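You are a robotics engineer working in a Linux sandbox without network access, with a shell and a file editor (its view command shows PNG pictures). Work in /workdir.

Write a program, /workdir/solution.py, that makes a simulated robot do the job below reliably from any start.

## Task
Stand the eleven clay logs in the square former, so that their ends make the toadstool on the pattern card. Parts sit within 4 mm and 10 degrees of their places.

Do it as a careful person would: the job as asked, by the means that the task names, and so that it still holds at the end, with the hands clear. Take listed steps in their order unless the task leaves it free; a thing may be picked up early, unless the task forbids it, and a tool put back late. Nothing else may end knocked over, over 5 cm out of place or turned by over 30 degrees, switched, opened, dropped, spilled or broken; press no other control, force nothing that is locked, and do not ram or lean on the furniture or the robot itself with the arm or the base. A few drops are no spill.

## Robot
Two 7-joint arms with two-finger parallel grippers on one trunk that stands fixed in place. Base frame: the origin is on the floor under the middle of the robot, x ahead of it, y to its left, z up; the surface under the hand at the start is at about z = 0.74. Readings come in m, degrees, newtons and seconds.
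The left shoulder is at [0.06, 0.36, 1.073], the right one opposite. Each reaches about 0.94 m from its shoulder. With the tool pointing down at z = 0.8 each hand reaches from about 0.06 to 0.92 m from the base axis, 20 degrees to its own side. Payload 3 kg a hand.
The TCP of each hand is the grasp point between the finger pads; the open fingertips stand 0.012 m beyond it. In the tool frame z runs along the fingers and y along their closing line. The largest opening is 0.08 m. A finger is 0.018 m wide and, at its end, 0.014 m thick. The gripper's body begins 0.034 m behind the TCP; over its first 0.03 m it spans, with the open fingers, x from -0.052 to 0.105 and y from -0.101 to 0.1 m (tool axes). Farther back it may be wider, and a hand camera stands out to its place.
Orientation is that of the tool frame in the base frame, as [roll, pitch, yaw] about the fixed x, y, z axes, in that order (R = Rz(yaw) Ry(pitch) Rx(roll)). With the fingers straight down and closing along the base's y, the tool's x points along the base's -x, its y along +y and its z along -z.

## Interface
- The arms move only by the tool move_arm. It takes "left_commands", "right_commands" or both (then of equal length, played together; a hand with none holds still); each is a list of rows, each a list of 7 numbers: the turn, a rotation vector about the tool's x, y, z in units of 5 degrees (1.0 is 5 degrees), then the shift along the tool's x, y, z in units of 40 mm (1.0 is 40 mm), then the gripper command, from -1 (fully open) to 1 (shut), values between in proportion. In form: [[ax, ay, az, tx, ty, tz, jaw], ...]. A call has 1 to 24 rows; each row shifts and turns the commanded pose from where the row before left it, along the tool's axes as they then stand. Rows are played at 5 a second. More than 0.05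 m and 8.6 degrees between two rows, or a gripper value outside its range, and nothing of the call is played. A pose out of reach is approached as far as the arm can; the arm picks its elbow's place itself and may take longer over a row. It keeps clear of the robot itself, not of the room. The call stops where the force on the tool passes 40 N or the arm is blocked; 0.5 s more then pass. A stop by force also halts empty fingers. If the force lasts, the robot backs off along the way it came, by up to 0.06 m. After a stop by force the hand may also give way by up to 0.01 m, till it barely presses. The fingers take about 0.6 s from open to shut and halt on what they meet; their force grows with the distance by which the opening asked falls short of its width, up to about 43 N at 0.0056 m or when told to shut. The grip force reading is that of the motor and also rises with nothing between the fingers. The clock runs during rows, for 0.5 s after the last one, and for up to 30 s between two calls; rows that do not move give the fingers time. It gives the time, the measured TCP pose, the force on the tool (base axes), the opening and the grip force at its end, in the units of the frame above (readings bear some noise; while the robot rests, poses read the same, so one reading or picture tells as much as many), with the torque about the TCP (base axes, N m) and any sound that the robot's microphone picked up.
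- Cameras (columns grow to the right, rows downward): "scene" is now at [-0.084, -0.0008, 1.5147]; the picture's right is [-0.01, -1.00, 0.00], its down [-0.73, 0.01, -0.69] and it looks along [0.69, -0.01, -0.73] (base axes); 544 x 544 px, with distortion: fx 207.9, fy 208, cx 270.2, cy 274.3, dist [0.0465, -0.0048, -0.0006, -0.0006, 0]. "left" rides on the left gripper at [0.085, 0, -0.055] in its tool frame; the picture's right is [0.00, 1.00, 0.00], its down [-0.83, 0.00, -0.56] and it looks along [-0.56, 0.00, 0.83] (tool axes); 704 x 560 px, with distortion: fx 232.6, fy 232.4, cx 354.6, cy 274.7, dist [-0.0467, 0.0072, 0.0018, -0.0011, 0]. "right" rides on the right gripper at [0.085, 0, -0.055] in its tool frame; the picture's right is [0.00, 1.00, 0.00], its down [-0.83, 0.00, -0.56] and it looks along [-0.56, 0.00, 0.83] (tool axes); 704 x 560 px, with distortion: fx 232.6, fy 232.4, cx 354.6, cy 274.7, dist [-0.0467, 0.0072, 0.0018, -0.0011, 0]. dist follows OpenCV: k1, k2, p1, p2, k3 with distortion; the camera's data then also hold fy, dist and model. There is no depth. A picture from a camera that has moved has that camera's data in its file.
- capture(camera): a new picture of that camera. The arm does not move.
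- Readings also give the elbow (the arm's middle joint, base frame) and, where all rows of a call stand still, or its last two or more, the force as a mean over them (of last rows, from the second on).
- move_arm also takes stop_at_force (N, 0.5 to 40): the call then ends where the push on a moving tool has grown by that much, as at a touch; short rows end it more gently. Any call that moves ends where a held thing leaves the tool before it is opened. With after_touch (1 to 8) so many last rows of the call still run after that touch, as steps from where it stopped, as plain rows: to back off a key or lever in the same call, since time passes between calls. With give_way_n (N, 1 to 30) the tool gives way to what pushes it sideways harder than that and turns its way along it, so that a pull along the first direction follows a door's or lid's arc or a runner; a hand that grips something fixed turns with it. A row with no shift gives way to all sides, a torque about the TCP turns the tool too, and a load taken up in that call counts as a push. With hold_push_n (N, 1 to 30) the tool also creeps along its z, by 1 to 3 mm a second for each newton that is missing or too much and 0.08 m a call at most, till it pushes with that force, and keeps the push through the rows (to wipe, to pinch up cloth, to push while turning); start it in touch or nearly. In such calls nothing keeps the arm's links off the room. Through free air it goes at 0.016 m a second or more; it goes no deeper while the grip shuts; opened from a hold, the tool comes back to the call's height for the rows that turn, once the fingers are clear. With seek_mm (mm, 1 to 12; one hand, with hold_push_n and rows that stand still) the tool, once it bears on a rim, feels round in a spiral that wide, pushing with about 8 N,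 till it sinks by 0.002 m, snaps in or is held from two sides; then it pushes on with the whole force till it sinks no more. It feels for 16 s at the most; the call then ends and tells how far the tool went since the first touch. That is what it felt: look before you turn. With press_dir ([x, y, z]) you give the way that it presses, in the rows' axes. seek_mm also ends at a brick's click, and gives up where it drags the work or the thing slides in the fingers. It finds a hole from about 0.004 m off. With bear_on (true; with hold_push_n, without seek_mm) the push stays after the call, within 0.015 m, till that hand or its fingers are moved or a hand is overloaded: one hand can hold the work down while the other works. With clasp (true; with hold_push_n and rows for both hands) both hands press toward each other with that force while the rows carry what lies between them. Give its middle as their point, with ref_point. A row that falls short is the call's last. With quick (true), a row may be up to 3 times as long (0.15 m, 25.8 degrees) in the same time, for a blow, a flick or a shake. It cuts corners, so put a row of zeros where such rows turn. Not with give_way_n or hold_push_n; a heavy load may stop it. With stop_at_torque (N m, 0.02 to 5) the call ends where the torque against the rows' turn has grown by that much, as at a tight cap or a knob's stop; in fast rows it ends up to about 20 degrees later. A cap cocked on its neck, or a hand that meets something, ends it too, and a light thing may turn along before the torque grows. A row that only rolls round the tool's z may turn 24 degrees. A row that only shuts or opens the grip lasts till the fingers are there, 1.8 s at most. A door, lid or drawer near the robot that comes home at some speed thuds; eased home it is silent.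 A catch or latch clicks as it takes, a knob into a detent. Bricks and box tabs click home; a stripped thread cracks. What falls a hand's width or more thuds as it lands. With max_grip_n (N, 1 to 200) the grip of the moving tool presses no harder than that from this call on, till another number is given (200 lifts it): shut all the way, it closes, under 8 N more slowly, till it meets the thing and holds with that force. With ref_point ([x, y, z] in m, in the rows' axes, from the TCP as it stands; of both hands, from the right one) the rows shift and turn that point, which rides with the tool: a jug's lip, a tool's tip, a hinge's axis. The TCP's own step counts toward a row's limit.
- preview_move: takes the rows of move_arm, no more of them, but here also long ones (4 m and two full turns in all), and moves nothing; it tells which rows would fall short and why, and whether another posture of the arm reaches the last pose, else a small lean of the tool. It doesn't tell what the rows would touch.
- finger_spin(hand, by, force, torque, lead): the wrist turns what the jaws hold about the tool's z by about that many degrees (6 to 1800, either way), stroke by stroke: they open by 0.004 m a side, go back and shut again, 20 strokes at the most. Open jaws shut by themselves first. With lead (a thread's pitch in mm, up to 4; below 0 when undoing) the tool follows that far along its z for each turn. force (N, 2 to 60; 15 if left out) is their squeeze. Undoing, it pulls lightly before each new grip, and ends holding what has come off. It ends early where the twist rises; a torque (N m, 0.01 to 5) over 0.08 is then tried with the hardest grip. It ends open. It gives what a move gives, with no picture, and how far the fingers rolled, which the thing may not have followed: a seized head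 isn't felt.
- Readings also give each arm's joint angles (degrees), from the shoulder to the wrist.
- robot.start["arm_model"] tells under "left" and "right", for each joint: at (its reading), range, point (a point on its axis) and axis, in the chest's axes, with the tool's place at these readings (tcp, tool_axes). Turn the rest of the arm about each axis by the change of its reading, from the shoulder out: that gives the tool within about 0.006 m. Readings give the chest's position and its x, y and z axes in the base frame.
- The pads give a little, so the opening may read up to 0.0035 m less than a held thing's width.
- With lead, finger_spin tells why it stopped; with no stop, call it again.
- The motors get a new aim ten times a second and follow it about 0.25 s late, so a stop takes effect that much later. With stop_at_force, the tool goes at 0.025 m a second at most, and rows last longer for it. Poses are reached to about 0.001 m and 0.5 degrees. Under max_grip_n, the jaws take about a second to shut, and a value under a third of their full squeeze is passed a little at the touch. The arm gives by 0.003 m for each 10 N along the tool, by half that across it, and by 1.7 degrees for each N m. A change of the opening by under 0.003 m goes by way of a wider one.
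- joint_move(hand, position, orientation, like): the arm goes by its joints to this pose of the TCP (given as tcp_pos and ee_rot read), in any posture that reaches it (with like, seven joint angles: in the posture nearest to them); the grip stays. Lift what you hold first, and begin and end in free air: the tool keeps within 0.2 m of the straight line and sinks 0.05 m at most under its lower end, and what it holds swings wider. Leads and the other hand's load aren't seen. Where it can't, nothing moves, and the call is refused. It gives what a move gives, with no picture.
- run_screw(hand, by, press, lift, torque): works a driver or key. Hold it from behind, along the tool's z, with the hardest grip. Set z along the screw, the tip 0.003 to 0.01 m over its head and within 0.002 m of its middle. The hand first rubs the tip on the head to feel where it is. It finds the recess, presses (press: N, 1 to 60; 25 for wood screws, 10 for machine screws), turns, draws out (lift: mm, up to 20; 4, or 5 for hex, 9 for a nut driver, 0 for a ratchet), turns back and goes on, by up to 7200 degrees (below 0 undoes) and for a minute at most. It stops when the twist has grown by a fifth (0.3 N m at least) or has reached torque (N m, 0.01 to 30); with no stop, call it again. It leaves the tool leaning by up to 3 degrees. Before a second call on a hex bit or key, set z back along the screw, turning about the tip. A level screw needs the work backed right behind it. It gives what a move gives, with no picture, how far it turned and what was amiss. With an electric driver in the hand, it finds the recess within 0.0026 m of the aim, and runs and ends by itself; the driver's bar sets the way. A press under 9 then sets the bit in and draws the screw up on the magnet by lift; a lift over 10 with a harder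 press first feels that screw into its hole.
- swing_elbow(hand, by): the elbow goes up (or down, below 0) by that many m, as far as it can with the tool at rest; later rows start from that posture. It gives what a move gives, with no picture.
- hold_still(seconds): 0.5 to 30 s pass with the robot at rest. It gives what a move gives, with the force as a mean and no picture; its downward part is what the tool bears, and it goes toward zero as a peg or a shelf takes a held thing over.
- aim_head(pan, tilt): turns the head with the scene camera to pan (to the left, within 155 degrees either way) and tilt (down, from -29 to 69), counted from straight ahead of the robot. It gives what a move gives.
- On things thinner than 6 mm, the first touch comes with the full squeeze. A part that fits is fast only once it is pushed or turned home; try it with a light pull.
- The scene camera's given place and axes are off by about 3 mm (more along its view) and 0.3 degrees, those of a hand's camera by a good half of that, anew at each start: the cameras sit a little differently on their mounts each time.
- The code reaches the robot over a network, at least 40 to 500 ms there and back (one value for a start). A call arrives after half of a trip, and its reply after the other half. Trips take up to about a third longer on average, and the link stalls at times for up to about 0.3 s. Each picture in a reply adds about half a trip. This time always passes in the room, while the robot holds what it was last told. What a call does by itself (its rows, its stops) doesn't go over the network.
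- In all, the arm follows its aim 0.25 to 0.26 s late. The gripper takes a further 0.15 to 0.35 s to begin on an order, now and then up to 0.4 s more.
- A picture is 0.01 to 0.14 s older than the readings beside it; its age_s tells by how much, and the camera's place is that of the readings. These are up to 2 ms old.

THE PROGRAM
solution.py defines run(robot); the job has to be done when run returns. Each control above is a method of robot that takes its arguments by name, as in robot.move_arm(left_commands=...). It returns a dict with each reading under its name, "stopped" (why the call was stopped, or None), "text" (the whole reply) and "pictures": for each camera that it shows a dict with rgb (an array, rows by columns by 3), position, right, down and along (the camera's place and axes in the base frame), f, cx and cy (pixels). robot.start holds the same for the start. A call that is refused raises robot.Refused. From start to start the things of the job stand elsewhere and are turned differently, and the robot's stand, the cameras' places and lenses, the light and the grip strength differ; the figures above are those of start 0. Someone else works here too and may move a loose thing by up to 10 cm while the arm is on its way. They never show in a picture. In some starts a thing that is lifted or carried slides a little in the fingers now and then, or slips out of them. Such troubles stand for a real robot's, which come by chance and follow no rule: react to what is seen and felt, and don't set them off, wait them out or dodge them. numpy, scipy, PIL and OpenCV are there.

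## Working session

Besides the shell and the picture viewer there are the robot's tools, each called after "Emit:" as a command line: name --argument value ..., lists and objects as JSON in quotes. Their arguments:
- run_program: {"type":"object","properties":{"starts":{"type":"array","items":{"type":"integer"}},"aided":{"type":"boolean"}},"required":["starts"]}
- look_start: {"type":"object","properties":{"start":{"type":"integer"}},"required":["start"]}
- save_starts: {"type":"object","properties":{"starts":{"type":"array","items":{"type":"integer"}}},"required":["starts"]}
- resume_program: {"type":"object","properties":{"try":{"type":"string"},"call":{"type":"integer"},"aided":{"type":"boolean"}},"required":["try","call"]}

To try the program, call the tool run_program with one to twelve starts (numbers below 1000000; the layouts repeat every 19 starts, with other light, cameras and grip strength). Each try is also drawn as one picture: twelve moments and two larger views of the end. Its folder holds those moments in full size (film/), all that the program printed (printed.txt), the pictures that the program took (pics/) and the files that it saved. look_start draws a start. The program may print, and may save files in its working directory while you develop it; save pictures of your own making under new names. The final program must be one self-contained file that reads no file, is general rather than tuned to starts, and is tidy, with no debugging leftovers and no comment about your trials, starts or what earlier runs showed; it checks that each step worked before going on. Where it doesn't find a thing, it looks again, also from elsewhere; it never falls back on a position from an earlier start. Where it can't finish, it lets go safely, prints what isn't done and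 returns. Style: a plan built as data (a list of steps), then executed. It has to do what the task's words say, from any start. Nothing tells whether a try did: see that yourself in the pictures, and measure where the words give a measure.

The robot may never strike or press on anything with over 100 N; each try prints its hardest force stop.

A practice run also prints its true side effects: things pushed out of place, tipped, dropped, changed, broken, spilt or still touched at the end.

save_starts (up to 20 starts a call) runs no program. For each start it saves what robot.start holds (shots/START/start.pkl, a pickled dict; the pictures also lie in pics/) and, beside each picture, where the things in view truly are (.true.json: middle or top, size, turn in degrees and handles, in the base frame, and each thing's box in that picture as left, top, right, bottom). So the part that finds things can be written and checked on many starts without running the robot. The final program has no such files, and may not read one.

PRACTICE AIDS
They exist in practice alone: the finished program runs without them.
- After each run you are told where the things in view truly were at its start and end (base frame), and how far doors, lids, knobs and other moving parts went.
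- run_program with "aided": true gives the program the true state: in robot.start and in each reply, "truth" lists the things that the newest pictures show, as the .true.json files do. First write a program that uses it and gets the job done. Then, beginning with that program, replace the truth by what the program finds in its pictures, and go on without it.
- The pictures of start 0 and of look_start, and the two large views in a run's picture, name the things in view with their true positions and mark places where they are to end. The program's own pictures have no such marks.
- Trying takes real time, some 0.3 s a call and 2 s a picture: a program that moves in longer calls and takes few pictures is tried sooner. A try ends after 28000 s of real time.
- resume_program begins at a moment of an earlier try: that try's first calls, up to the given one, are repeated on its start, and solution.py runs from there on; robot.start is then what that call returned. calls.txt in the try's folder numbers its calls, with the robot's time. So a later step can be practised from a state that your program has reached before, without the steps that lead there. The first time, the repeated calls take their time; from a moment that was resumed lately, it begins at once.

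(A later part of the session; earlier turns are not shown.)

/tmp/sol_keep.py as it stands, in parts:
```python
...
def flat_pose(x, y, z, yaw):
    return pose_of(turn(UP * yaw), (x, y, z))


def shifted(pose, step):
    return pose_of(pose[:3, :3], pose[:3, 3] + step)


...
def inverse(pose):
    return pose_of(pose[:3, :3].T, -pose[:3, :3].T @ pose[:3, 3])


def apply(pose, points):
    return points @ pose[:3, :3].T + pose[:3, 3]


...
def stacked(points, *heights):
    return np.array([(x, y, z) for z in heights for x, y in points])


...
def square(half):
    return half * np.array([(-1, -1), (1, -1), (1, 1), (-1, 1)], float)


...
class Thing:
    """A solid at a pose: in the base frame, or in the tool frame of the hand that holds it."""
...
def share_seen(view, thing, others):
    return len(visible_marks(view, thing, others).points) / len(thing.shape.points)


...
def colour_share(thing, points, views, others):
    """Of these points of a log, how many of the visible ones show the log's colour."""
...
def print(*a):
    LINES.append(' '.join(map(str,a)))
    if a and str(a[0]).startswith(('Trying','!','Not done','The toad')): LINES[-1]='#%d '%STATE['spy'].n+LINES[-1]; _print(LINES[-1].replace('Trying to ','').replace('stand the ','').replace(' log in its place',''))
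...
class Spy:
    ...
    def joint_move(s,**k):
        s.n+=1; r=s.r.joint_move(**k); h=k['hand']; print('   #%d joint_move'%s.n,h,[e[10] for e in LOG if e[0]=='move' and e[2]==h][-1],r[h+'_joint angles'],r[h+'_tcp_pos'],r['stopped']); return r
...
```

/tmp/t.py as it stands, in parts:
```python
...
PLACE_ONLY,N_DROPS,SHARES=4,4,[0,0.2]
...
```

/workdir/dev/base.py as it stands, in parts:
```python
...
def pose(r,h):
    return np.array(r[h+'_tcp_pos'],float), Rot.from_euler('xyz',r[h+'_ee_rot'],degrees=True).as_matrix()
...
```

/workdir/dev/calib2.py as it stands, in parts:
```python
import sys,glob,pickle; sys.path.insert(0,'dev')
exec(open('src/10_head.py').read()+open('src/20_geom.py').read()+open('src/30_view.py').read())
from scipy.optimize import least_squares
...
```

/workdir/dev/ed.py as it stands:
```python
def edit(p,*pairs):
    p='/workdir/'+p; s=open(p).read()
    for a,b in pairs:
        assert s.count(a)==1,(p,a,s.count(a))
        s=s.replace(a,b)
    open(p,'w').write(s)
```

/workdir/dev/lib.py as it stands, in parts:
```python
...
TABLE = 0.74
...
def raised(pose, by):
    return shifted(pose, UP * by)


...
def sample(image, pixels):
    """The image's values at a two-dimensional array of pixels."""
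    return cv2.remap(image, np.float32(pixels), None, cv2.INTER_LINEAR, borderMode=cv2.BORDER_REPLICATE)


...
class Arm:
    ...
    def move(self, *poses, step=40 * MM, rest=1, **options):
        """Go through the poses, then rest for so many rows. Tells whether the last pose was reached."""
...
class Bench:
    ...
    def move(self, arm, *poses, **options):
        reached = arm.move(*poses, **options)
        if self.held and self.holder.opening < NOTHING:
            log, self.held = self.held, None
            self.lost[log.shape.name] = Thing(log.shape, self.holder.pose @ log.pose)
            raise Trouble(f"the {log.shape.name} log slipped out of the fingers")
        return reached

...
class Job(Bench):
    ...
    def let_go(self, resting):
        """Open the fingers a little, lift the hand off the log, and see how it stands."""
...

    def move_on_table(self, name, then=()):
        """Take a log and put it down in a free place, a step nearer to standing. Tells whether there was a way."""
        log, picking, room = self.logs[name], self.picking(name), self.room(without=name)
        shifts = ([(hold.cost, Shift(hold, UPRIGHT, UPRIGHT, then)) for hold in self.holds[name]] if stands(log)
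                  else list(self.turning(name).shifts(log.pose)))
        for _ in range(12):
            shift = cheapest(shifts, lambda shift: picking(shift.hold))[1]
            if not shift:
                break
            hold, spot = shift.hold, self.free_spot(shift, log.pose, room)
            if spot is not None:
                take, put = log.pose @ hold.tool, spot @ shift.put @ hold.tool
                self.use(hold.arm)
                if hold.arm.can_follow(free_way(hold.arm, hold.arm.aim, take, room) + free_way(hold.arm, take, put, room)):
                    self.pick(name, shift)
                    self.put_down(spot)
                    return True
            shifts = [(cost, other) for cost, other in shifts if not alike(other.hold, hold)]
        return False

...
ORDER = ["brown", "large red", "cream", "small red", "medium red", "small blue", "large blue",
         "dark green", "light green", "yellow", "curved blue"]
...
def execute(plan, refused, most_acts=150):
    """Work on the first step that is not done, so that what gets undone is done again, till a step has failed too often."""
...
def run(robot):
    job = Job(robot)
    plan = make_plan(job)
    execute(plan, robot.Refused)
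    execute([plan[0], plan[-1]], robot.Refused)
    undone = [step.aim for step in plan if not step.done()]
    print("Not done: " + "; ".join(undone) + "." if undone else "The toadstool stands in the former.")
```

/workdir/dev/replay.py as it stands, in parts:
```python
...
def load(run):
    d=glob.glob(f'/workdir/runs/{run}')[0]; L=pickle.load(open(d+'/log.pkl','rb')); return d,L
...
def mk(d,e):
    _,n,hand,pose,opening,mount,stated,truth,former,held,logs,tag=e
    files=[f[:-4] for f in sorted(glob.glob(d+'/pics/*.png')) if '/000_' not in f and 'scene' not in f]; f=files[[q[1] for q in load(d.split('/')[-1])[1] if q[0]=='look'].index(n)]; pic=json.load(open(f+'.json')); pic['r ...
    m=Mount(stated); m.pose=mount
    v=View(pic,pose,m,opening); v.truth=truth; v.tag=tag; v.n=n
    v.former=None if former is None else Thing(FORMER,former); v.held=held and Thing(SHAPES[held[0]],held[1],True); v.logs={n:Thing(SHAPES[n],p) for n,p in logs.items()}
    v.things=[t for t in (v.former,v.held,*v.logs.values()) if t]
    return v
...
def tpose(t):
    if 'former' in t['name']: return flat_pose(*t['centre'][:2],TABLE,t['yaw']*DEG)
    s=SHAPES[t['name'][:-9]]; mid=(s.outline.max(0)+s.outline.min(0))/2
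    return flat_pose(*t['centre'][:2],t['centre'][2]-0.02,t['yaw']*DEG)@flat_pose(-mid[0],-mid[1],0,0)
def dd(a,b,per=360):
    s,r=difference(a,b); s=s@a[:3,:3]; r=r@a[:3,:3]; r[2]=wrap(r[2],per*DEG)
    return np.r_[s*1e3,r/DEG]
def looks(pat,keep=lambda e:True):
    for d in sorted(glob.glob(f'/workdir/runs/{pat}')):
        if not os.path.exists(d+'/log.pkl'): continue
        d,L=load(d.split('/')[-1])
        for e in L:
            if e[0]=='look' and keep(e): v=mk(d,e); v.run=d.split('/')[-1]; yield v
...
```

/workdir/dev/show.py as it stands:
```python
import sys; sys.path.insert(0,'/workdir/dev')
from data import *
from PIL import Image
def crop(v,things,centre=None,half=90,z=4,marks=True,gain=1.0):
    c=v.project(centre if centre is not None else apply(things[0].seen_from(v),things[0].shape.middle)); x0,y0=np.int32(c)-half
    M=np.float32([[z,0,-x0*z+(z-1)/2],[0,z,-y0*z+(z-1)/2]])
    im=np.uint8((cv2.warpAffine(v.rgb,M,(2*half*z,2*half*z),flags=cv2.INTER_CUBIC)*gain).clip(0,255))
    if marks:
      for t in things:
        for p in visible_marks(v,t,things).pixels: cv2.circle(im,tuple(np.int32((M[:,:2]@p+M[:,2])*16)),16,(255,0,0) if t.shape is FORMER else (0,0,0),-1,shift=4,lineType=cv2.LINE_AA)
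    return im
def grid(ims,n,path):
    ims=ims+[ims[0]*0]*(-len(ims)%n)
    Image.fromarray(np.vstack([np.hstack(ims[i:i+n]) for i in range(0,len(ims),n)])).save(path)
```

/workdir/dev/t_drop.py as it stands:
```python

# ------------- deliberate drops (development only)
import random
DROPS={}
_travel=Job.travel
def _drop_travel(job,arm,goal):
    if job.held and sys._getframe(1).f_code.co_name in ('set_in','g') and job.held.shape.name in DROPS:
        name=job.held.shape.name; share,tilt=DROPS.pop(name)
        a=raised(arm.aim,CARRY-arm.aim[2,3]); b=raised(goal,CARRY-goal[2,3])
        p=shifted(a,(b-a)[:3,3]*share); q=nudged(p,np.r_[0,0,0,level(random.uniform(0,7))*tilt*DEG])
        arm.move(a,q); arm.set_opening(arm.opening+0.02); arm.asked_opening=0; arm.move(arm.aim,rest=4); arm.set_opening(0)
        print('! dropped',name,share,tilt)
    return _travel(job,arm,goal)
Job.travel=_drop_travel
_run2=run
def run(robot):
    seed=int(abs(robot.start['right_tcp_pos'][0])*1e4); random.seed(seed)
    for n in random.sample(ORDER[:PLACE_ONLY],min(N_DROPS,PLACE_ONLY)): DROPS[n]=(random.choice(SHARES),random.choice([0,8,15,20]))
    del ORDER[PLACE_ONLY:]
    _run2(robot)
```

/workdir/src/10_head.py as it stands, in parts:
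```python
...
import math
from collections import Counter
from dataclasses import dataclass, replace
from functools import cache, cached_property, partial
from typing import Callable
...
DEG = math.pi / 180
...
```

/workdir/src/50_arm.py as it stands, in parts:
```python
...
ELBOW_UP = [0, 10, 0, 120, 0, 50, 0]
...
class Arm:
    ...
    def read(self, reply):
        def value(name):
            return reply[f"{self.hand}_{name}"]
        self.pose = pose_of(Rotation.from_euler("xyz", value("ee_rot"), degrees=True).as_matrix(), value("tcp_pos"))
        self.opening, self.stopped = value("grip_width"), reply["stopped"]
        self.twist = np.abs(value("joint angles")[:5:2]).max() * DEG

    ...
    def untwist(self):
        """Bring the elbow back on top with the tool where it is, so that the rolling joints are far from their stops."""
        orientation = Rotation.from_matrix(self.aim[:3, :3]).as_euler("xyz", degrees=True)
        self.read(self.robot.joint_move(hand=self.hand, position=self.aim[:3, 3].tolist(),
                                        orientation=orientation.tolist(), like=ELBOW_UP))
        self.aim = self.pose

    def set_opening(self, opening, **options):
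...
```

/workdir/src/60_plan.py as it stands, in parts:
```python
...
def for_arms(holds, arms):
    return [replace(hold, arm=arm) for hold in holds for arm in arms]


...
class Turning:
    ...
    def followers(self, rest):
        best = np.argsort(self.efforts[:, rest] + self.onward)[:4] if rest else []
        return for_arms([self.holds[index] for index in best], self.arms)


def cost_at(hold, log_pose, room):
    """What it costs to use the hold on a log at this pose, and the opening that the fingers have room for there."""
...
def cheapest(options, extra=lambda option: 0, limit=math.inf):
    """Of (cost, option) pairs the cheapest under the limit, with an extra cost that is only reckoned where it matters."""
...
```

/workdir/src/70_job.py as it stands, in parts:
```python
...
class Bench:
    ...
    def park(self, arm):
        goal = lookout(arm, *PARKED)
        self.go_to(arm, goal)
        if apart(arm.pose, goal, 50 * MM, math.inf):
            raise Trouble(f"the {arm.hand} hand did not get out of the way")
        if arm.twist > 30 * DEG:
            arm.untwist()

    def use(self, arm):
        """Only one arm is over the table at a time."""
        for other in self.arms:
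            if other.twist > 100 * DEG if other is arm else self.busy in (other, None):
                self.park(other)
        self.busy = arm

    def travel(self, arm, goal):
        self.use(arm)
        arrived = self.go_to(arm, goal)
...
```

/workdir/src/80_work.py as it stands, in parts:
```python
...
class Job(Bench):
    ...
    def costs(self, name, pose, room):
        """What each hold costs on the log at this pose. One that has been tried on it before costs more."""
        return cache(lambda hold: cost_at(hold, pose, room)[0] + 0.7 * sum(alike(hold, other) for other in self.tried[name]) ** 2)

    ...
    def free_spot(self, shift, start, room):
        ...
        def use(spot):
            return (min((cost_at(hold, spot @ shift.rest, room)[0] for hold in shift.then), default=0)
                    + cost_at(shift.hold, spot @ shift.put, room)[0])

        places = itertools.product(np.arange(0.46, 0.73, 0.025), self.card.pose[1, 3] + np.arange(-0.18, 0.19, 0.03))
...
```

```bash
cd /workdir && cat dev/ed.py dev/build.sh && python3 - <<'E'
import sys; sys.path.insert(0,'dev')
from ed import edit
edit('src/10_head.py',("from collections import Counter\n","from collections import Counter\nfrom contextlib import suppress\n"))
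edit('src/50_arm.py',('''        self.read(self.robot.joint_move(hand=self.hand, position=self.aim[:3, 3].tolist(),
                                        orientation=orientation.tolist(), like=ELBOW_UP))
        self.aim = self.pose
''','''        with suppress(self.robot.Refused):
            self.read(self.robot.joint_move(hand=self.hand, position=self.aim[:3, 3].tolist(),
                                            orientation=orientation.tolist(), like=ELBOW_UP))
            self.aim = self.pose
'''))
edit('src/70_job.py',('''        for other in self.arms:
            if other.twist > 100 * DEG if other is arm else self.busy in (other, None):
                self.park(other)
        self.busy = arm
''','''        for other in self.arms:
            if other is not arm and self.busy in (other, None):
                self.park(other)
        self.busy = arm
        if arm.twist > 100 * DEG and not self.held:
            self.park(arm)
'''))
edit('src/60_plan.py',('''        best = np.argsort(self.efforts[:, rest] + self.onward)[:4] if rest else []
        return for_arms([self.holds[index] for index in best], self.arms)
''','''        costs = self.efforts[:, rest] + self.onward
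        best = np.argsort(costs)[:6] if rest else []
        return for_arms([replace(self.holds[index], cost=costs[index] - costs.min()) for index in best], self.arms)
'''))
edit('src/80_work.py',('''            return (min((cost_at(hold, spot @ shift.rest, room)[0] for hold in shift.then), default=0)
                    + cost_at(shift.hold, spot @ shift.put, room)[0])
''','''            onward = cheapest([(hold.cost, hold) for hold in shift.then], lambda hold: cost_at(hold, spot @ shift.rest, room)[0])
            return (onward[0] if shift.then else 0) + cost_at(shift.hold, spot @ shift.put, room)[0]
'''))
E
cat dev/e15.py; cat dev/e6.py
```

```text
def edit(p,*pairs):
    p='/workdir/'+p; s=open(p).read()
    for a,b in pairs:
        assert s.count(a)==1,(p,a,s.count(a))
        s=s.replace(a,b)
    open(p,'w').write(s)
#!/bin/bash
cd /workdir; cat src/*.py > dev/lib.py
if [ -n "$1" ]; then cat dev/lib.py $1 > solution.py; else cp dev/lib.py solution.py; fi
import sys; sys.path.insert(0,'dev')
from e6 import *
job=mkjob(12)
for n,s in SHAPES.items():
    t0=time.time(); T=Turning(s,job.arms); t1=time.time()
    ends=sorted({e for _,e,_ in s.rests[1:]})
    print(n,len(T.holds),'holds',len(s.rests),'rests %.1fs'%(t1-t0))
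    for e in ends:
        chain=[]; r=e
        for _ in range(6):
            c=T.efforts[:,r]+T.onward; i=c.argmin()
            if c[i]==math.inf: chain.append('NONE'); break
            h=T.holds[i]; p=T.best_put[i]; a=s.rests[r][0]@h.tool; b=s.rests[p][0]@h.tool
            chain.append('%s w%.0f c%.1f lean %.0f->%.0f roll %.0f->%.0f fall %.1f => %d'%('ends' if abs(h.tool[2,1])>0.9 else 'across',h.width*1e3,h.cost,math.acos(-a[2,2])/DEG,math.acos(-b[2,2])/DEG,math.asin(a[2,1])/DEG,math.asin(b[2,1])/DEG,s.rests[p][2]*1e3,s.rests[p][1]))
            r=s.rests[p][1]
            if r==0: break
        print('   rest',e,'h %.1f'%(apply(s.rests[e][0],s.corners)[:,2].max()*1e3),'basin',sum(q[1]==e for q in s.rests),'%.1f'%(T.efforts[:,e]+T.onward).min(),' | '.join(chain))
import sys,time,types; sys.path.insert(0,'dev')
from data import *
import os
def mkjob(i):
    job=Job(types.SimpleNamespace(start=pickle.load(open(f'/workdir/shots/{i}/start.pkl','rb')))); f=f'/workdir/dev/room{i}.pkl'
    if not os.path.exists(f):
        V,T,G=survey(i); E=Evidence(V,WORKSPACE,4*MM)
        card=Thing(CARD,E.search(card_probes(),angles(13,2,-12))[0][1][0]); block=Thing(BLOCK,E.search(block_probes(),angles(180,10))[0][1][0]); fit([card,block],V,(),(12,8,5,3))
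        if block.score<0.25: block.pose=flat_pose(0.672,-0.485,TABLE,0)
        pickle.dump((card.pose,block.pose,{n:t.pose for n,t in G.items()}),open(f,'wb'))
    c,b,G=pickle.load(open(f,'rb')); job.card=Thing(CARD,c); job.block=Thing(BLOCK,b)
    job.furniture=furniture(job.card,job.block)
    job.former=Thing(FORMER,G.pop('square cane former')); job.logs={n:Thing(SHAPES[n],p) for n,p in G.items()}
    return job
def desc(h): return 'None' if h is None else f"{h.arm.hand[0]}{'' if h.firm else '~'}{round(math.degrees(math.asin(h.tool[2,0])))*1 or ''}"
if __name__=='__main__':
  for i in range(int(sys.argv[1]),19,2):
    job=mkjob(i); t0=time.time(); job.choose_facing(); t1=time.time(); out=[]
    for n in ORDER:
        c,h,d=job.route(n); s=f"{c:.0f}:{desc(h)}"+('' if d else 'R')
        if i<2: s+=str(np.round(job.entry(SHAPES[n],5*MM)*1e3))
        out.append(s); job.logs[n]=Thing(SHAPES[n],job.home(n))
    print(i,round(yaw_of(job.former.pose)/DEG)+90,*out,round(t1-t0),'s',flush=True)
```

```bash
cd /workdir && python3 - <<'E'
import sys; sys.path.insert(0,'dev')
from ed import edit
edit('src/80_work.py',('''    def move_on_table(self, name, then=()):
''','''    def let_down(self):
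        """The last resort: lower the log where the hand is, and let go when it touches."""
        arm = self.holder
        self.move(arm, raised(arm.aim, TABLE - arm.aim[2, 3]), stop_at_force=4)
        self.let_go(arm.pose @ self.held.pose)

    def move_on_table(self, name, then=()):
'''),
('''    execute([plan[0], plan[-1]], robot.Refused)
''','''    for step in (plan[0], replace(plan[0], act=job.let_down), plan[-1]):
        execute([step], robot.Refused)
'''))
E
cat > dev/drop.sh <<'E'
#!/bin/bash
# usage: drop.sh PLACE_ONLY N_DROPS SHARES [SKIP]
cd /workdir; cat dev/t_log.py dev/t_drop.py > /tmp/t.py
echo "PLACE_ONLY,N_DROPS,SHARES,SKIP=$1,$2,$3,${4:-0}" >> /tmp/t.py
[ "$1" -lt 11 ] && echo "Job.inspect=lambda job: setattr(job,'approved',True)" >> /tmp/t.py
dev/build.sh /tmp/t.py
E
chmod +x dev/drop.sh
python3 - <<'E'
import sys; sys.path.insert(0,'/workdir/dev')
from ed import edit
edit('dev/t_drop.py',("random.sample(ORDER[:PLACE_ONLY],min(N_DROPS,PLACE_ONLY))","random.sample(ORDER[SKIP:PLACE_ONLY],min(N_DROPS,PLACE_ONLY-SKIP))"))
E
dev/drop.sh 11 3 "[0.3,0.6,1.0,1.0]" 3; python3 -m pyflakes dev/lib.py; tail -3 solution.py
```

```text
    del ORDER[PLACE_ONLY:]
    _run2(robot)
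PLACE_ONLY,N_DROPS,SHARES,SKIP=11,3,[0.3,0.6,1.0,1.0],3
python3.13: No module named pyflakes
```

Emit:
run_program --starts '[56,57,58,59]' --aided true

```text
start 56: the program ran to its end; ended at 756 s after 325 calls; force stops 0; side effects: none; picture: runs/022_start56/film.png
truly, at the start (base frame, m): square cane former middle [0.762, -0.265, 0.756], turned 95.0 degrees; dark green clay log middle [0.676, 0.162, 0.76], turned -154.0 degrees; light green clay log middle [0.52, -0.093, 0.76], turned -10.0 degrees; small blue clay log middle [0.789, 0.067, 0.76], turned -117.0 degrees; cream clay log middle [0.837, 0.154, 0.76], turned 130.0 degrees; large blue clay log middle [0.635, -0.003, 0.76], turned -54.0 degrees; brown clay log middle [0.753, 0.19, 0.76], turned 94.0 degrees; small red clay log middle [0.75, -0.12, 0.76], turned -35.0 degrees; large red clay log middle [0.562, 0.001, 0.76], turned 22.0 degrees; medium red clay log middle [0.61, 0.066, 0.76], turned 60.0 degrees; yellow clay log middle [0.707, -0.007, 0.76], turned 116.0 degrees; curved blue clay log middle [0.602, -0.145, 0.76], turned 23.0 degrees; picket fence middle [0.702, 0.307, 0.755], turned -84.0 degrees; blue garden seat middle [0.649, 0.31, 0.755], turned -102.0 degrees; picket fence middle [0.749, 0.307, 0.755], turned -95.0 degrees; stone well middle [0.587, 0.31, 0.75], turned -90.0 degrees
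truly, at the end (base frame, m): square cane former middle [0.762, -0.265, 0.756], turned 95.0 degrees; dark green clay log middle [0.732, -0.255, 0.77], turned -85.0 degrees; light green clay log middle [0.734, -0.288, 0.77], turned -85.0 degrees; small blue clay log middle [0.752, -0.243, 0.77], turned -84.0 degrees; cream clay log middle [0.748, -0.262, 0.77], turned -84.0 degrees; large blue clay log middle [0.755, -0.286, 0.77], turned -85.0 degrees; brown clay log middle [0.762, -0.265, 0.77], turned -84.0 degrees; small red clay log middle [0.768, -0.19, 0.76], turned -36.0 degrees; large red clay log middle [0.782, -0.264, 0.77], turned -84.0 degrees; medium red clay log middle [0.783, -0.285, 0.77], turned -84.0 degrees; yellow clay log middle [0.783, -0.241, 0.77], turned -85.0 degrees; curved blue clay log middle [0.773, -0.347, 0.753], turned -154.0 degrees; garden base middle [0.632, 0.562, 0.753], turned -90.0 degrees; baking pin middle [0.672, -0.435, 0.818], turned -90.0 degrees; tiny orange toadstool middle [0.482, 0.447, 0.758], turned -90.0 degrees; baking pin middle [0.722, -0.435, 0.818], turned -90.0 degrees
#113 ! dropped small red 0.6 0
#114 small red: the small red log slipped out of the fingers.
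#195 ! dropped light green 0.6 8
#196 light green: the light green log slipped out of the fingers.
#304 ! dropped curved blue 1.0 8
#305 curved blue: the curved blue log slipped out of the fingers.
#323 curved blue: no grip reaches the curved blue log.
#323 curved blue: no grip reaches the curved blue log.
#323 curved blue: no grip reaches the curved blue log.
#323 curved blue: no grip reaches the curved blue log.
#323 curved blue: no grip reaches the curved blue log.
#323 curved blue: no grip reaches the curved blue log.
#323 curved blue: no grip reaches the curved blue log.
#323 curved blue: no grip reaches the curved blue log.
#325 Not done: curved blue; check the finished picture.

start 57: the program ran to its end; ended at 841 s after 373 calls; force stops 0; side effects: none; picture: runs/022_start57/film.png
truly, at the start (base frame, m): square cane former middle [0.712, 0.007, 0.756], turned 70.0 degrees; dark green clay log middle [0.583, -0.153, 0.76], turned -179.0 degrees; light green clay log middle [0.696, -0.138, 0.76], turned -43.0 degrees; small blue clay log middle [0.821, 0.219, 0.76], turned 35.0 degrees; cream clay log middle [0.606, -0.015, 0.76], turned 57.0 degrees; large blue clay log middle [0.478, 0.032, 0.76], turned -125.0 degrees; brown clay log middle [0.636, 0.218, 0.76], turned -69.0 degrees; small red clay log middle [0.611, -0.283, 0.76], turned 115.0 degrees; large red clay log middle [0.542, 0.023, 0.76], turned -4.0 degrees; medium red clay log middle [0.756, -0.169, 0.76], turned -27.0 degrees; yellow clay log middle [0.756, 0.186, 0.76], turned 151.0 degrees; curved blue clay log middle [0.616, 0.149, 0.76], turned 79.0 degrees; tiny purple toadstool middle [0.469, 0.362, 0.758], turned -90.0 degrees; baking pin middle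 [0.622, -0.385, 0.818], turned -90.0 degrees; stone well middle [0.537, 0.36, 0.75], turned -90.0 degrees; baking pin middle [0.672, -0.385, 0.818], turned -90.0 degrees
truly, at the end (base frame, m): square cane former middle [0.712, 0.007, 0.756], turned 70.0 degrees; dark green clay log middle [0.689, 0.029, 0.77], turned -111.0 degrees; light green clay log middle [0.677, 0.0, 0.77], turned -110.0 degrees; small blue clay log middle [0.712, 0.032, 0.77], turned -109.0 degrees; cream clay log middle [0.7, 0.017, 0.77], turned -109.0 degrees; large blue clay log middle [0.697, -0.009, 0.77], turned -110.0 degrees; brown clay log middle [0.712, 0.007, 0.77], turned -110.0 degrees; small red clay log middle [0.737, 0.024, 0.77], turned -111.0 degrees; large red clay log middle [0.731, 0.0, 0.77], turned -110.0 degrees; medium red clay log middle [0.721, -0.018, 0.77], turned -110.0 degrees; yellow clay log middle [0.741, 0.022, 0.77], turned -110.0 degrees; curved blue clay log middle [0.726, -0.021, 0.77], turned -111.0 degrees; garden base middle [0.582, 0.612, 0.753], turned -90.0 degrees; rose arch middle [0.605, 0.434, 0.768], turned -82.0 degrees; steel baking rack middle [0.672, -0.535, 0.763], turned -90.0 degrees; orange snail middle [0.546, 0.434, 0.756], turned -70.0 degrees
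#97 ! dropped medium red 0.3 0
#98 medium red: the medium red log slipped out of the fingers.
#158 ! dropped large blue 0.3 15
#159 large blue: the large blue log slipped out of the fingers.
#248 ! dropped light green 0.3 20
#249 light green: the light green log slipped out of the fingers.
#373 The toadstool stands in the former.

start 58: the program ran to its end; ended at 1217 s after 491 calls; force stops 0; side effects: none; picture: runs/022_start58/film.png
truly, at the start (base frame, m): square cane former middle [0.578, -0.189, 0.756], turned -118.0 degrees; dark green clay log middle [0.739, 0.027, 0.76], turned 144.0 degrees; light green clay log middle [0.664, -0.027, 0.76], turned -132.0 degrees; small blue clay log middle [0.695, 0.151, 0.76], turned 175.0 degrees; cream clay log middle [0.54, 0.202, 0.76], turned 55.0 degrees; large blue clay log middle [0.747, -0.281, 0.76], turned 88.0 degrees; brown clay log middle [0.574, 0.08, 0.76], turned 103.0 degrees; small red clay log middle [0.72, -0.092, 0.76], turned 173.0 degrees; large red clay log middle [0.734, 0.226, 0.76], turned 178.0 degrees; medium red clay log middle [0.794, -0.192, 0.76], turned -116.0 degrees; yellow clay log middle [0.593, -0.035, 0.76], turned 151.0 degrees; curved blue clay log middle [0.649, 0.02, 0.76], turned -86.0 degrees; baking pin middle [0.622, -0.385, 0.818], turned -90.0 degrees; baking pin middle [0.672, -0.385, 0.818], turned -90.0 degrees; drilled pin block middle [0.672, -0.385, 0.754], turned -90.0 degrees; baking pin middle [0.722, -0.385, 0.818], turned -90.0 degrees
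truly, at the end (base frame, m): square cane former middle [0.578, -0.189, 0.756], turned -118.0 degrees; dark green clay log middle [0.553, -0.208, 0.77], turned -28.0 degrees; light green clay log middle [0.581, -0.224, 0.77], turned -28.0 degrees; small blue clay log middle [0.554, -0.185, 0.77], turned -27.0 degrees; cream clay log middle [0.567, -0.198, 0.77], turned -27.0 degrees; large blue clay log middle [0.592, -0.205, 0.77], turned -28.0 degrees; brown clay log middle [0.578, -0.188, 0.77], turned -28.0 degrees; small red clay log middle [0.564, -0.161, 0.77], turned -28.0 degrees; large red clay log middle [0.587, -0.17, 0.77], turned -28.0 degrees; medium red clay log middle [0.604, -0.182, 0.77], turned -27.0 degrees; yellow clay log middle [0.568, -0.158, 0.77], turned -28.0 degrees; curved blue clay log middle [0.607, -0.178, 0.77], turned -26.0 degrees; garden base middle [0.582, 0.612, 0.753], turned -90.0 degrees; rose arch middle [0.605, 0.434, 0.768], turned -82.0 degrees; orange snail middle [0.546, 0.434, 0.756], turned -70.0 degrees; steel baking rack middle [0.672, -0.535, 0.763], turned -90.0 degrees
#75 ! dropped small red 1.0 0
#77 small red: the small red log slipped out of the fingers.
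#195 ! dropped medium red 1.0 0
#196 medium red: the medium red log slipped out of the fingers.
#340 ! dropped light green 0.3 8
#341 light green: the light green log slipped out of the fingers.
#491 The toadstool stands in the former.

start 59: the program ran to its end; ended at 1054 s after 453 calls; force stops 0; side effects: none; picture: runs/022_start59/film.png
truly, at the start (base frame, m): square cane former middle [0.709, 0.019, 0.756], turned 73.0 degrees; dark green clay log middle [0.581, -0.067, 0.76], turned -110.0 degrees; light green clay log middle [0.58, -0.119, 0.76], turned 173.0 degrees; small blue clay log middle [0.781, -0.12, 0.76], turned 36.0 degrees; cream clay log middle [0.61, 0.091, 0.76], turned 77.0 degrees; large blue clay log middle [0.692, -0.145, 0.76], turned -89.0 degrees; brown clay log middle [0.545, 0.041, 0.76], turned 1.0 degrees; small red clay log middle [0.431, -0.063, 0.76], turned -128.0 degrees; large red clay log middle [0.569, 0.182, 0.76], turned 87.0 degrees; medium red clay log middle [0.628, -0.174, 0.76], turned -153.0 degrees; yellow clay log middle [0.823, 0.198, 0.76], turned -128.0 degrees; curved blue clay log middle [0.466, -0.212, 0.76], turned 106.0 degrees; tiny purple toadstool middle [0.469, 0.312, 0.758], turned -90.0 degrees; stone well middle [0.537, 0.31, 0.75], turned -90.0 degrees; blue garden seat middle [0.599, 0.31, 0.755], turned -102.0 degrees; baking pin middle [0.622, -0.435, 0.818], turned -90.0 degrees
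truly, at the end (base frame, m): square cane former middle [0.709, 0.019, 0.756], turned 73.0 degrees; dark green clay log middle [0.685, 0.04, 0.77], turned -108.0 degrees; light green clay log middle [0.675, 0.011, 0.77], turned -107.0 degrees; small blue clay log middle [0.708, 0.043, 0.77], turned -106.0 degrees; cream clay log middle [0.696, 0.027, 0.77], turned -108.0 degrees; large blue clay log middle [0.694, 0.001, 0.77], turned -107.0 degrees; brown clay log middle [0.708, 0.018, 0.77], turned -106.0 degrees; small red clay log middle [0.732, 0.038, 0.77], turned -106.0 degrees; large red clay log middle [0.728, 0.013, 0.77], turned -106.0 degrees; medium red clay log middle [0.719, -0.006, 0.77], turned -106.0 degrees; yellow clay log middle [0.735, 0.034, 0.77], turned -106.0 degrees; curved blue clay log middle [0.723, -0.009, 0.77], turned -108.0 degrees; baking pin middle [0.622, -0.435, 0.818], turned -90.0 degrees; garden base middle [0.582, 0.562, 0.753], turned -90.0 degrees; baking pin middle [0.672, -0.435, 0.818], turned -90.0 degrees; steel baking rack middle [0.672, -0.585, 0.763], turned -90.0 degrees
#87 medium red: the medium red log is not as it was.
#116 ! dropped medium red 1.0 8
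#117 medium red: the medium red log slipped out of the fingers.
#204 ! dropped small blue 0.3 15
#206 small blue: the small blue log slipped out of the fingers.
#363 ! dropped curved blue 1.0 20
#365 curved blue: the curved blue log slipped out of the fingers.
#453 The toadstool stands in the former.
```

```bash
cd /workdir && grep -n "small red" runs/022_start56/log.txt | cut -c1-200; sed -n '/#114 Trying/,/pick medium/p' runs/022_start56/log.txt | cut -c1-200 | head -40; tail -32 runs/022_start56/log.txt | cut -c1-200 | head -24
```

```text
48:#105 pick small red right firm cost 0.0 pitch -0 roll -0 w 22.5 closing [0. 1. 0.] put lean 0 put pitch 0
50:   #107 measure small red 1 0.88 err (-0.4 0.5 0.0|-0.0 -0.0 -1.0) 
52:#113 ! dropped small red 0.6 0
53:#114 Trying to stand the small red log in its place: the small red log slipped out of the fingers.
58:   #122 measure small red 4 0.50 err (34.0 -36.8 10.3|0.3 0.0 -48.2) at (3.1 -2.4 0.3|0.3 0.1 0.6)
59:#122 identify red [ 0.762 -0.267] 4 True 10s small red 0.50 (34.0 -36.8 10.3|0.3 0.0 -48.2)
109:   #204 measure small red 4 0.48 err (33.4 -32.9 9.9|0.4 1.0 -49.4) at (-0.3 -0.3 -0.1|-0.0 1.1 -0.6)
117:   #213 measure small red 4 0.68 err (31.3 -32.9 11.2|0.3 0.3 -48.4) at (-1.5 -2.1 1.2|0.2 0.4 0.0)
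172:   #313 measure small red 4 0.46 err (36.1 -32.9 9.9|-1.2 -0.2 -50.8) at (1.4 1.5 -0.1|-1.0 -0.7 -1.9)
#114 Trying to stand the small red log in its place: the small red log slipped out of the fingers.
      former 0.74 (-0.2 0.0 0.0|-0.0 -0.0 0.2)
   #122 measure brown 4 1.01 err (-0.5 -0.0 -0.2|0.3 0.1 -0.5) at (0.5 -0.1 -0.2|0.3 0.1 0.3)
   #122 measure large red 4 1.06 err (-0.3 -0.1 -0.2|-0.1 -0.0 -0.6) at (0.5 0.4 -0.2|-0.1 -0.0 0.2)
   #122 measure cream 4 0.99 err (-0.0 0.5 -0.0|0.1 -0.1 -0.0) at (-0.7 -0.1 -0.0|0.1 -0.1 0.8)
   #122 measure small red 4 0.50 err (34.0 -36.8 10.3|0.3 0.0 -48.2) at (3.1 -2.4 0.3|0.3 0.1 0.6)
#122 identify red [ 0.762 -0.267] 4 True 10s small red 0.50 (34.0 -36.8 10.3|0.3 0.0 -48.2)
#122 pick medium red right firm cost 0.0 pitch 0 roll -0 w 22.7 closing [0. 1. 0.] put lean 0 put pitch 0
   #313 measure brown 4 0.94 err (1.5 1.1 0.2|1.1 0.2 1.0) at (1.4 -0.1 0.2|1.1 0.2 1.8)
   #313 measure large red 4 1.02 err (0.1 0.8 -0.1|0.7 0.1 -0.7) at (0.6 -0.9 -0.1|0.7 0.1 0.1)
   #313 measure cream 4 1.07 err (-0.3 -0.3 -0.2|0.4 0.3 -0.3) at (-0.9 -0.1 -0.2|0.4 0.3 0.5)
   #313 measure small red 4 0.46 err (36.1 -32.9 9.9|-1.2 -0.2 -50.8) at (1.4 1.5 -0.1|-1.0 -0.7 -1.9)
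   #313 measure medium red 4 1.03 err (0.3 -0.2 -0.2|0.1 -0.0 -0.2) at (0.8 -0.1 -0.2|0.1 -0.0 0.6)
   #313 measure small blue 4 0.92 err (0.5 0.4 -0.2|0.4 -0.7 -0.6) at (-0.0 0.4 -0.2|0.4 -0.7 0.2)
   #313 measure large blue 4 0.99 err (0.5 0.8 -0.2|0.6 -0.4 0.6) at (-0.5 -0.1 -0.2|0.6 -0.4 0.4)
   #313 measure dark green 4 0.89 err (0.8 -0.2 0.1|-0.4 -0.6 -0.9) at (0.0 0.2 0.1|-0.4 -0.6 -1.0)
   #313 measure light green 4 0.90 err (0.1 -0.2 -0.3|-0.3 -0.4 0.5) at (0.4 -0.8 -0.3|-0.3 -0.4 0.4)
   #313 measure yellow 4 1.01 err (-0.4 -0.0 -0.2|-0.0 -0.2 -0.9) at (0.5 -0.1 -0.2|-0.0 -0.2 -1.0)
   #313 measure curved blue 4 0.05 err centre [11.5 58.3 16.8] tilt 90 vs 1 at (2.0 -2.7 -0.1|0.6 0.3 -0.8)
#313 identify blue [ 0.762 -0.265] 4 False 10s
      former 0.70 (-0.3 -0.1 0.0|-0.0 -0.0 0.0)
   #323 measure brown 4 0.98 err (0.6 0.9 -0.3|1.4 0.1 0.0) at (0.5 -0.1 -0.3|1.4 0.1 1.0)
   #323 measure large red 4 0.97 err (0.0 0.1 -0.0|-0.4 -0.1 -0.0) at (0.6 -1.5 -0.0|-0.4 -0.1 1.0)
   #323 measure cream 4 1.02 err (-0.7 -0.2 -0.4|0.5 0.5 -0.2) at (-1.3 0.0 -0.4|0.5 0.5 0.8)
   #323 measure medium red 4 0.96 err (0.0 -0.4 0.0|-0.1 -0.0 -0.5) at (0.6 -0.1 0.0|-0.1 -0.0 0.4)
   #323 measure small blue 4 0.94 err (0.4 0.4 0.0|0.4 -0.3 -0.2) at (-0.1 0.5 0.0|0.4 -0.3 0.8)
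   #323 measure large blue 4 0.98 err (0.2 0.4 -0.2|0.3 -0.1 0.6) at (-0.8 -0.3 -0.2|0.3 -0.1 0.5)
   #323 measure dark green 4 0.93 err (0.5 -0.1 0.0|-0.4 -0.2 -0.3) at (-0.2 0.3 0.0|-0.4 -0.2 -0.4)
   #323 measure light green 4 0.97 err (0.2 0.0 0.1|-0.7 -0.8 1.1) at (0.7 -0.5 0.1|-0.7 -0.8 1.1)
#323 identify blue [ 0.774 -0.36 ] 4 True 5s curved blue 0.70 centre [-0.3 -0.4 -0.7] tilt 90 vs 90
#323 Trying to stand the curved blue log in its place: no grip reaches the curved blue log.
#323 Trying to stand the curved blue log in its place: no grip reaches the curved blue log.
```

View /workdir/runs/022_start56/film.png

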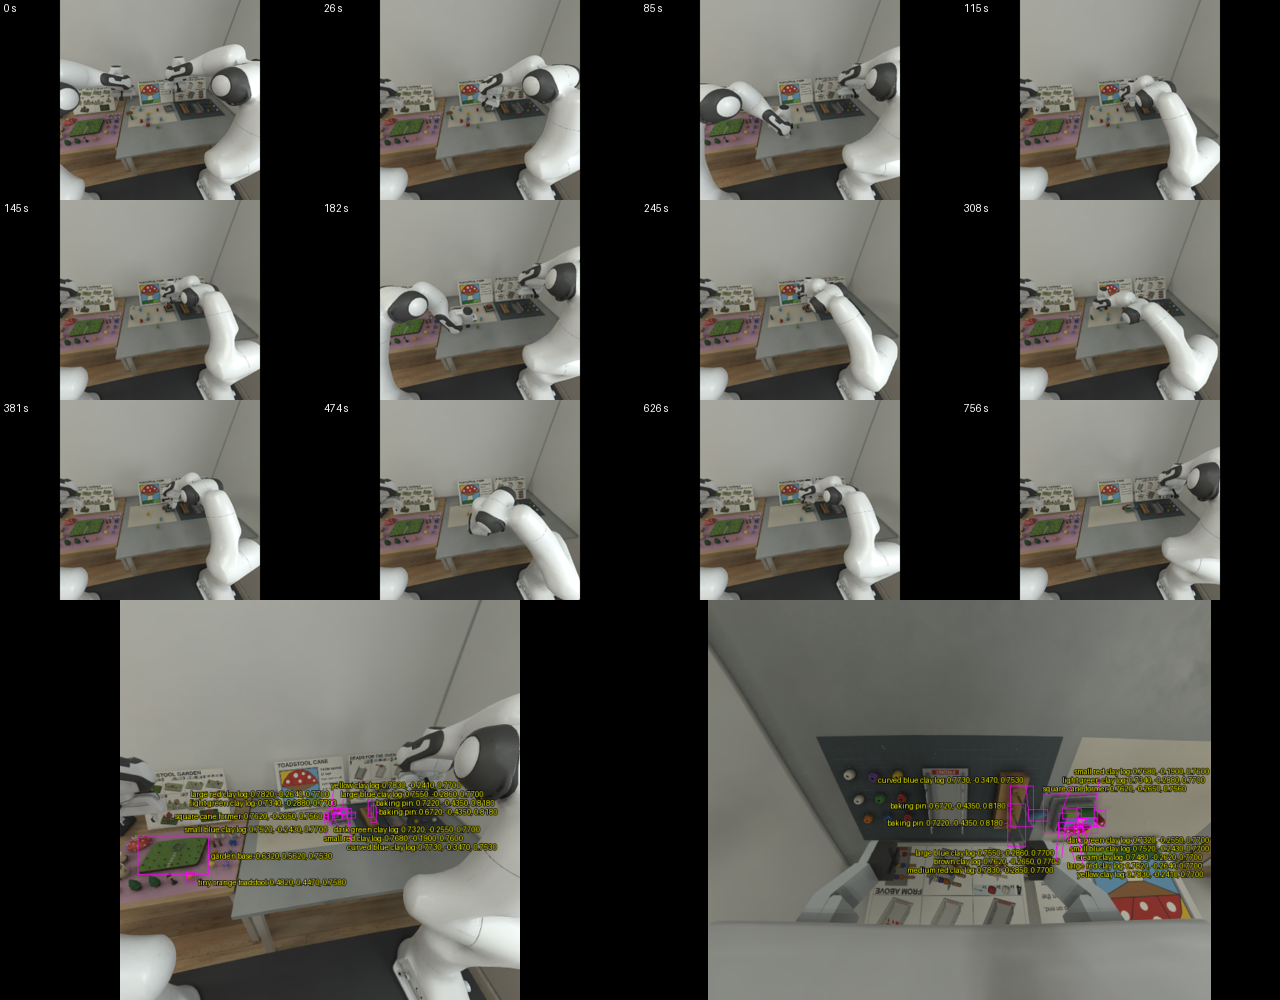

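```bash
cd /workdir && cat dev/replay.py; cat dev/e21.py
```

```text
import sys,json,os; sys.path.insert(0,'/workdir/dev')
from show import *
import functools
@functools.cache
def load(run):
    d=glob.glob(f'/workdir/runs/{run}')[0]; L=pickle.load(open(d+'/log.pkl','rb')); return d,L
def look(run,n):
    d,L=load(run); e=[e for e in L if e[0]=='look' and e[1]==n][0]
    return mk(d,e)
def mk(d,e):
    _,n,hand,pose,opening,mount,stated,truth,former,held,logs,tag=e
    files=[f[:-4] for f in sorted(glob.glob(d+'/pics/*.png')) if '/000_' not in f and 'scene' not in f]; f=files[[q[1] for q in load(d.split('/')[-1])[1] if q[0]=='look'].index(n)]; pic=json.load(open(f+'.json')); pic['rgb']=np.array(Image.open(f+'.png').convert('RGB'))
    m=Mount(stated); m.pose=mount
    v=View(pic,pose,m,opening); v.truth=truth; v.tag=tag; v.n=n
    v.former=None if former is None else Thing(FORMER,former); v.held=held and Thing(SHAPES[held[0]],held[1],True); v.logs={n:Thing(SHAPES[n],p) for n,p in logs.items()}
    v.things=[t for t in (v.former,v.held,*v.logs.values()) if t]
    return v
def full(v,things=(),z=2,gain=1.2):
    im=np.uint8((cv2.resize(v.rgb,None,fx=z,fy=z,interpolation=cv2.INTER_CUBIC)*gain).clip(0,255))
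    for t in things:
        for p in visible_marks(v,t,things).pixels: cv2.circle(im,tuple(np.int32(((p+.5)*z-.5)*16)),12,(255,0,255),-1,shift=4,lineType=cv2.LINE_AA)
    return im[:int(470*z)]
def tpose(t):
    if 'former' in t['name']: return flat_pose(*t['centre'][:2],TABLE,t['yaw']*DEG)
    s=SHAPES[t['name'][:-9]]; mid=(s.outline.max(0)+s.outline.min(0))/2
    return flat_pose(*t['centre'][:2],t['centre'][2]-0.02,t['yaw']*DEG)@flat_pose(-mid[0],-mid[1],0,0)
def dd(a,b,per=360):
    s,r=difference(a,b); s=s@a[:3,:3]; r=r@a[:3,:3]; r[2]=wrap(r[2],per*DEG)
    return np.r_[s*1e3,r/DEG]
def looks(pat,keep=lambda e:True):
    for d in sorted(glob.glob(f'/workdir/runs/{pat}')):
        if not os.path.exists(d+'/log.pkl'): continue
        d,L=load(d.split('/')[-1])
        for e in L:
            if e[0]=='look' and keep(e): v=mk(d,e); v.run=d.split('/')[-1]; yield v
np.set_printoptions(precision=2,suppress=True,linewidth=200)
import sys; sys.path.insert(0,'/workdir/dev')
from replay import *
def trials(log,views,others,reaches):
    steps=[np.zeros(3),*stacked(square(2.2*MM),0),*(UP*r*MM for r in (-8,-4,4,8,13,22) if len(views)>1)]
    T=[log.moved(shifted(log.pose,s)) for s in steps]
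    for t in T:
        fit([t],views,others,reaches,SEATED if len(views)==1 else WEDGED); t.top=colour_share(t,t.shape.top,views,others)
    return T
R=[]
if sys.argv[1]=='multi':
    V=list(looks(sys.argv[2],lambda e:e[11]=='look_at'))
    for k in range(0,min(len(V),20),4):
        vs=V[k:k+4]; v=vs[0]; T={}
        for q in vs: T.update(q.truth)
        home=lambda n:v.former.pose@flat_pose(*SHAPES[n].home,FLOOR,0)
        logs={n:Thing(SHAPES[n],home(n)) for n,t in T.items() if n in SHAPES and abs(t['centre'][2]-0.77)<0.0015}
        for n,l in logs.items():
            tr=trials(l,vs,[v.former,*logs.values()],(4,2.5)); o=max(tr[1:],key=lambda t:t.score)
            far=[t for t in tr if np.linalg.norm(dd(tpose(T[n]),t.pose)[:3])>3]
            print(v.n,'%12s %.2f top %.2f'%(n,tr[0].score,tr[0].top),dd(tpose(T[n]),tr[0].pose),'| best %.2f'%o.score,'far best %.2f'%max([t.score for t in far]+[0]))
else:
    for v in looks(sys.argv[2],lambda e:e[11]=='let_go'):
        home=lambda n:v.former.pose@flat_pose(*SHAPES[n].home,FLOOR,0)
        n=min(v.logs,key=lambda n:np.linalg.norm(apply(v.logs[n].pose,np.zeros(3))[:2]-v.tool[:2,3])-1*(n==list(v.logs)[-1]))
        if v.logs[n].pose[2,3]<0.745 or n not in v.truth: continue
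        tr=trials(Thing(SHAPES[n],home(n)),[v],v.things,(4,2.5)); o=max(tr[1:],key=lambda t:t.score); tp=tpose(v.truth[n])
        e=lambda t:np.linalg.norm(dd(tp,t.pose)[:3])
        R.append((v.run,v.n,n,tr[0].score,tr[0].top,e(tr[0]),o.score,e(o),np.linalg.norm(dd(home(n),tp)[:3]),np.linalg.norm(dd(home(n),tr[0].pose)[:3]),v.truth[n]['tilt']))
    A=np.array([r[3:] for r in R]); print(len(A),'score',np.percentile(A[:,0],[0,2,10,50]),'err',np.percentile(A[:,2],[50,90,98,100]),'other err',np.percentile(A[:,4],[50,90,98,100]))
    for r in R:
        if r[3]<0.65 or r[5]>1.6 or r[6]>r[3]+0.04 or r[8]>2.2 or r[4]<0.6: print(*r[:3],np.array(r[3:]))
```

```bash
cd /workdir && export OMP_NUM_THREADS=1 && cat > dev/e23.py <<'E'
import sys; sys.path.insert(0,'/workdir/dev')
from replay import *
R=[]
for run in sys.argv[2:]:
    d,L=load(run); E=[e for e in L if e[0]=='look' and e[11]=='look_at']; groups=[]
    for e in E:
        if groups and e[1]-groups[-1][-1][1]<=3 and len(groups[-1])<4: groups[-1].append(e)
        else: groups.append([e])
    for g in groups:
        vs=[mk(d,e) for e in g]; v=vs[0]; T={}
        for q in vs: T.update(q.truth)
        dist=np.linalg.norm(np.mean([apply(q.camera,UP*0.16)[:2] for q in vs],0)-v.former.pose[:2,3])
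        if dist>0.13: continue
        home=lambda n:v.former.pose@flat_pose(*SHAPES[n].home,FLOOR,0)
        logs={n:Thing(SHAPES[n],tpose(t)) for n,t in T.items() if n in SHAPES and abs(t['centre'][2]-0.77)<0.0015 and t['tilt']<3}
        others=[v.former,*logs.values()]
        if any(n not in logs and abs(apply(inverse(v.former.pose),np.array(t['centre']))[:2]).max()<0.045 for n,t in T.items() if n in SHAPES): continue
        for n in SHAPES:
            if n not in logs and ORDER.index(n)>len(logs)+1: continue
            steps=[np.zeros(3)]+([*stacked(square(2.2*MM),0),*(UP*r*MM for r in (4,8,13,22))] if n not in logs else [])
            for s in steps:
                t=Thing(SHAPES[n],shifted(home(n),s)); fit([t],vs,others,(4,2.5),WEDGED)
                if sum(share_seen(q,t,others) for q in vs)<0.3: continue
                R.append((run,v.n,n,n in logs,dist,t.score,colour_share(t,t.shape.top,vs,others),np.linalg.norm(dd(home(n),t.pose)[:3])))
pickle.dump(R,open(f'/tmp/e23_{sys.argv[1]}.pkl','wb'))
E
(python3 dev/e23.py a 022_start56 022_start57 020_start17 019_start15 &  python3 dev/e23.py b 022_start58 022_start59 020_start12 019_start44; wait) 2>&1 | tail; python3 - <<'E'
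import pickle,numpy as np
R=pickle.load(open('/tmp/e23_a.pkl','rb'))+pickle.load(open('/tmp/e23_b.pkl','rb'))
np.set_printoptions(precision=2,suppress=True)
for near in (1,0):
  for true in (1,0):
    Q=[r for r in R if r[3]==true and (r[4]<0.02)==near]; A=np.array([r[5:7] for r in Q]); s=A[:,0]*np.minimum(A[:,1]/0.4,1)+0.15*A[:,1]; s2=A[:,0]*np.minimum(A[:,1]/0.7,1)+0.15*A[:,1]
    P=[0,1,5,50] if true else [50,95,99,100]
    print('near' if near else 'far','true' if true else 'false',len(Q),'edge',np.percentile(A[:,0],P),'top',np.percentile(A[:,1],P),'score',np.percentile(s,P),'s2',np.percentile(s2,P))
    for i in np.argsort(s2 if true else -s2)[:5]: print('    ',*Q[i][:3],np.array(Q[i][4:]))
E
```

```text
near true 161 edge [0.45 0.5  0.7  0.86] top [0.67 0.87 0.9  0.98] score [0.59 0.62 0.84 1.01] s2 [0.58 0.62 0.84 1.01]
     019_start44 200 large blue [0.   0.5  0.67 0.74]
     019_start44 157 medium red [0.   0.45 0.96 1.43]
     022_start57 216 large blue [0.   0.51 0.86 1.57]
     022_start59 445 light green [0.   0.59 0.89 1.19]
     022_start59 368 light green [0.   0.6  0.92 1.22]
near false 387 edge [0.37 0.49 0.57 0.62] top [0.   0.33 0.41 0.55] score [0.   0.4  0.46 0.57] s2 [0.   0.25 0.29 0.42]
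     022_start56 116 small red [0.   0.43 0.55 3.28]
     022_start56 116 small red [0.   0.5  0.41 1.37]
     022_start57 100 medium red [0.   0.35 0.48 3.71]
     022_start58 199 medium red [0.   0.43 0.38 2.45]
     020_start17 290 medium red [0.   0.44 0.37 2.41]
far true 64 edge [0.48 0.55 0.63 0.84] top [0.85 0.86 0.89 0.99] score [0.62 0.69 0.78 0.99] s2 [0.62 0.69 0.78 0.99]
     022_start59 400 yellow [0.13 0.48 0.89 0.89]
     022_start59 377 light green [0.09 0.59 0.95 0.46]
     022_start57 260 cream [0.1  0.62 0.89 1.54]
     022_start59 377 yellow [0.09 0.63 0.99 0.67]
     022_start57 260 large blue [0.1  0.63 0.98 0.61]
far false 244 edge [0.28 0.5  0.6  0.63] top [0.   0.54 0.65 0.74] score [0.   0.45 0.51 0.55] s2 [0.   0.37 0.46 0.51]
     019_start44 131 medium red [0.11 0.45 0.64 0.53]
     019_start44 131 medium red [0.11 0.36 0.74 3.46]
     020_start17 475 medium red [0.13 0.38 0.66 3.46]
     020_start17 455 medium red [0.13 0.46 0.56 0.99]
     020_start17 455 medium red [0.13 0.38 0.64 3.53]
```

```bash
cd /workdir && export OMP_NUM_THREADS=1 && cat > dev/e24.py <<'E'
import sys; sys.path.insert(0,'/workdir/dev')
from replay import *
R=[]
for v in looks(sys.argv[1],lambda e:e[11]=='let_go'):
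    home=lambda n:v.former.pose@flat_pose(*SHAPES[n].home,FLOOR,0)
    n=list(v.logs)[-1]
    if v.logs[n].pose[2,3]<0.745 or n not in v.truth: continue
    t=Thing(SHAPES[n],home(n)); fit([t],[v],v.things,(4,2.5),SEATED)
    R.append((v.run,v.n,n,t.score,colour_share(t,t.shape.top,[v],v.things),np.linalg.norm(dd(home(n),tpose(v.truth[n]))[:3])))
A=np.array([r[3:] for r in R]); print(len(A),'edge',np.percentile(A[:,0],[0,2,10,50]),'top',np.percentile(A[:,1],[0,2,10,50]))
for i in np.argsort(A[:,1])[:6]: print(*R[i][:3],A[i])
E
python3 dev/e24.py '019*' & python3 dev/e24.py '022*'; wait; grep -n "#200 \|#157 " runs/019_start44/log.txt | cut -c1-160
```

```text
44 edge [0.48 0.54 0.73 0.86] top [0.8  0.89 0.96 0.98]
022_start57 213 large blue [0.48 0.8  3.48]
022_start56 169 large blue [0.72 0.91 1.02]
022_start58 298 small blue [0.9  0.95 0.28]
022_start56 153 small blue [0.87 0.95 0.57]
022_start58 156 brown [0.93 0.96 1.59]
022_start58 479 curved blue [0.85 0.96 2.14]
44 edge [0.4  0.44 0.72 0.87] top [0.67 0.9  0.96 0.98]
019_start44 198 large blue [0.44 0.67 5.61]
019_start48 160 large blue [0.84 0.94 0.75]
019_start46 205 light green [0.85 0.94 0.7 ]
019_start44 82 cream [0.84 0.95 0.47]
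019_start44 277 curved blue [0.74 0.96 2.03]
019_start15 179 dark green [0.78 0.96 0.99]
```

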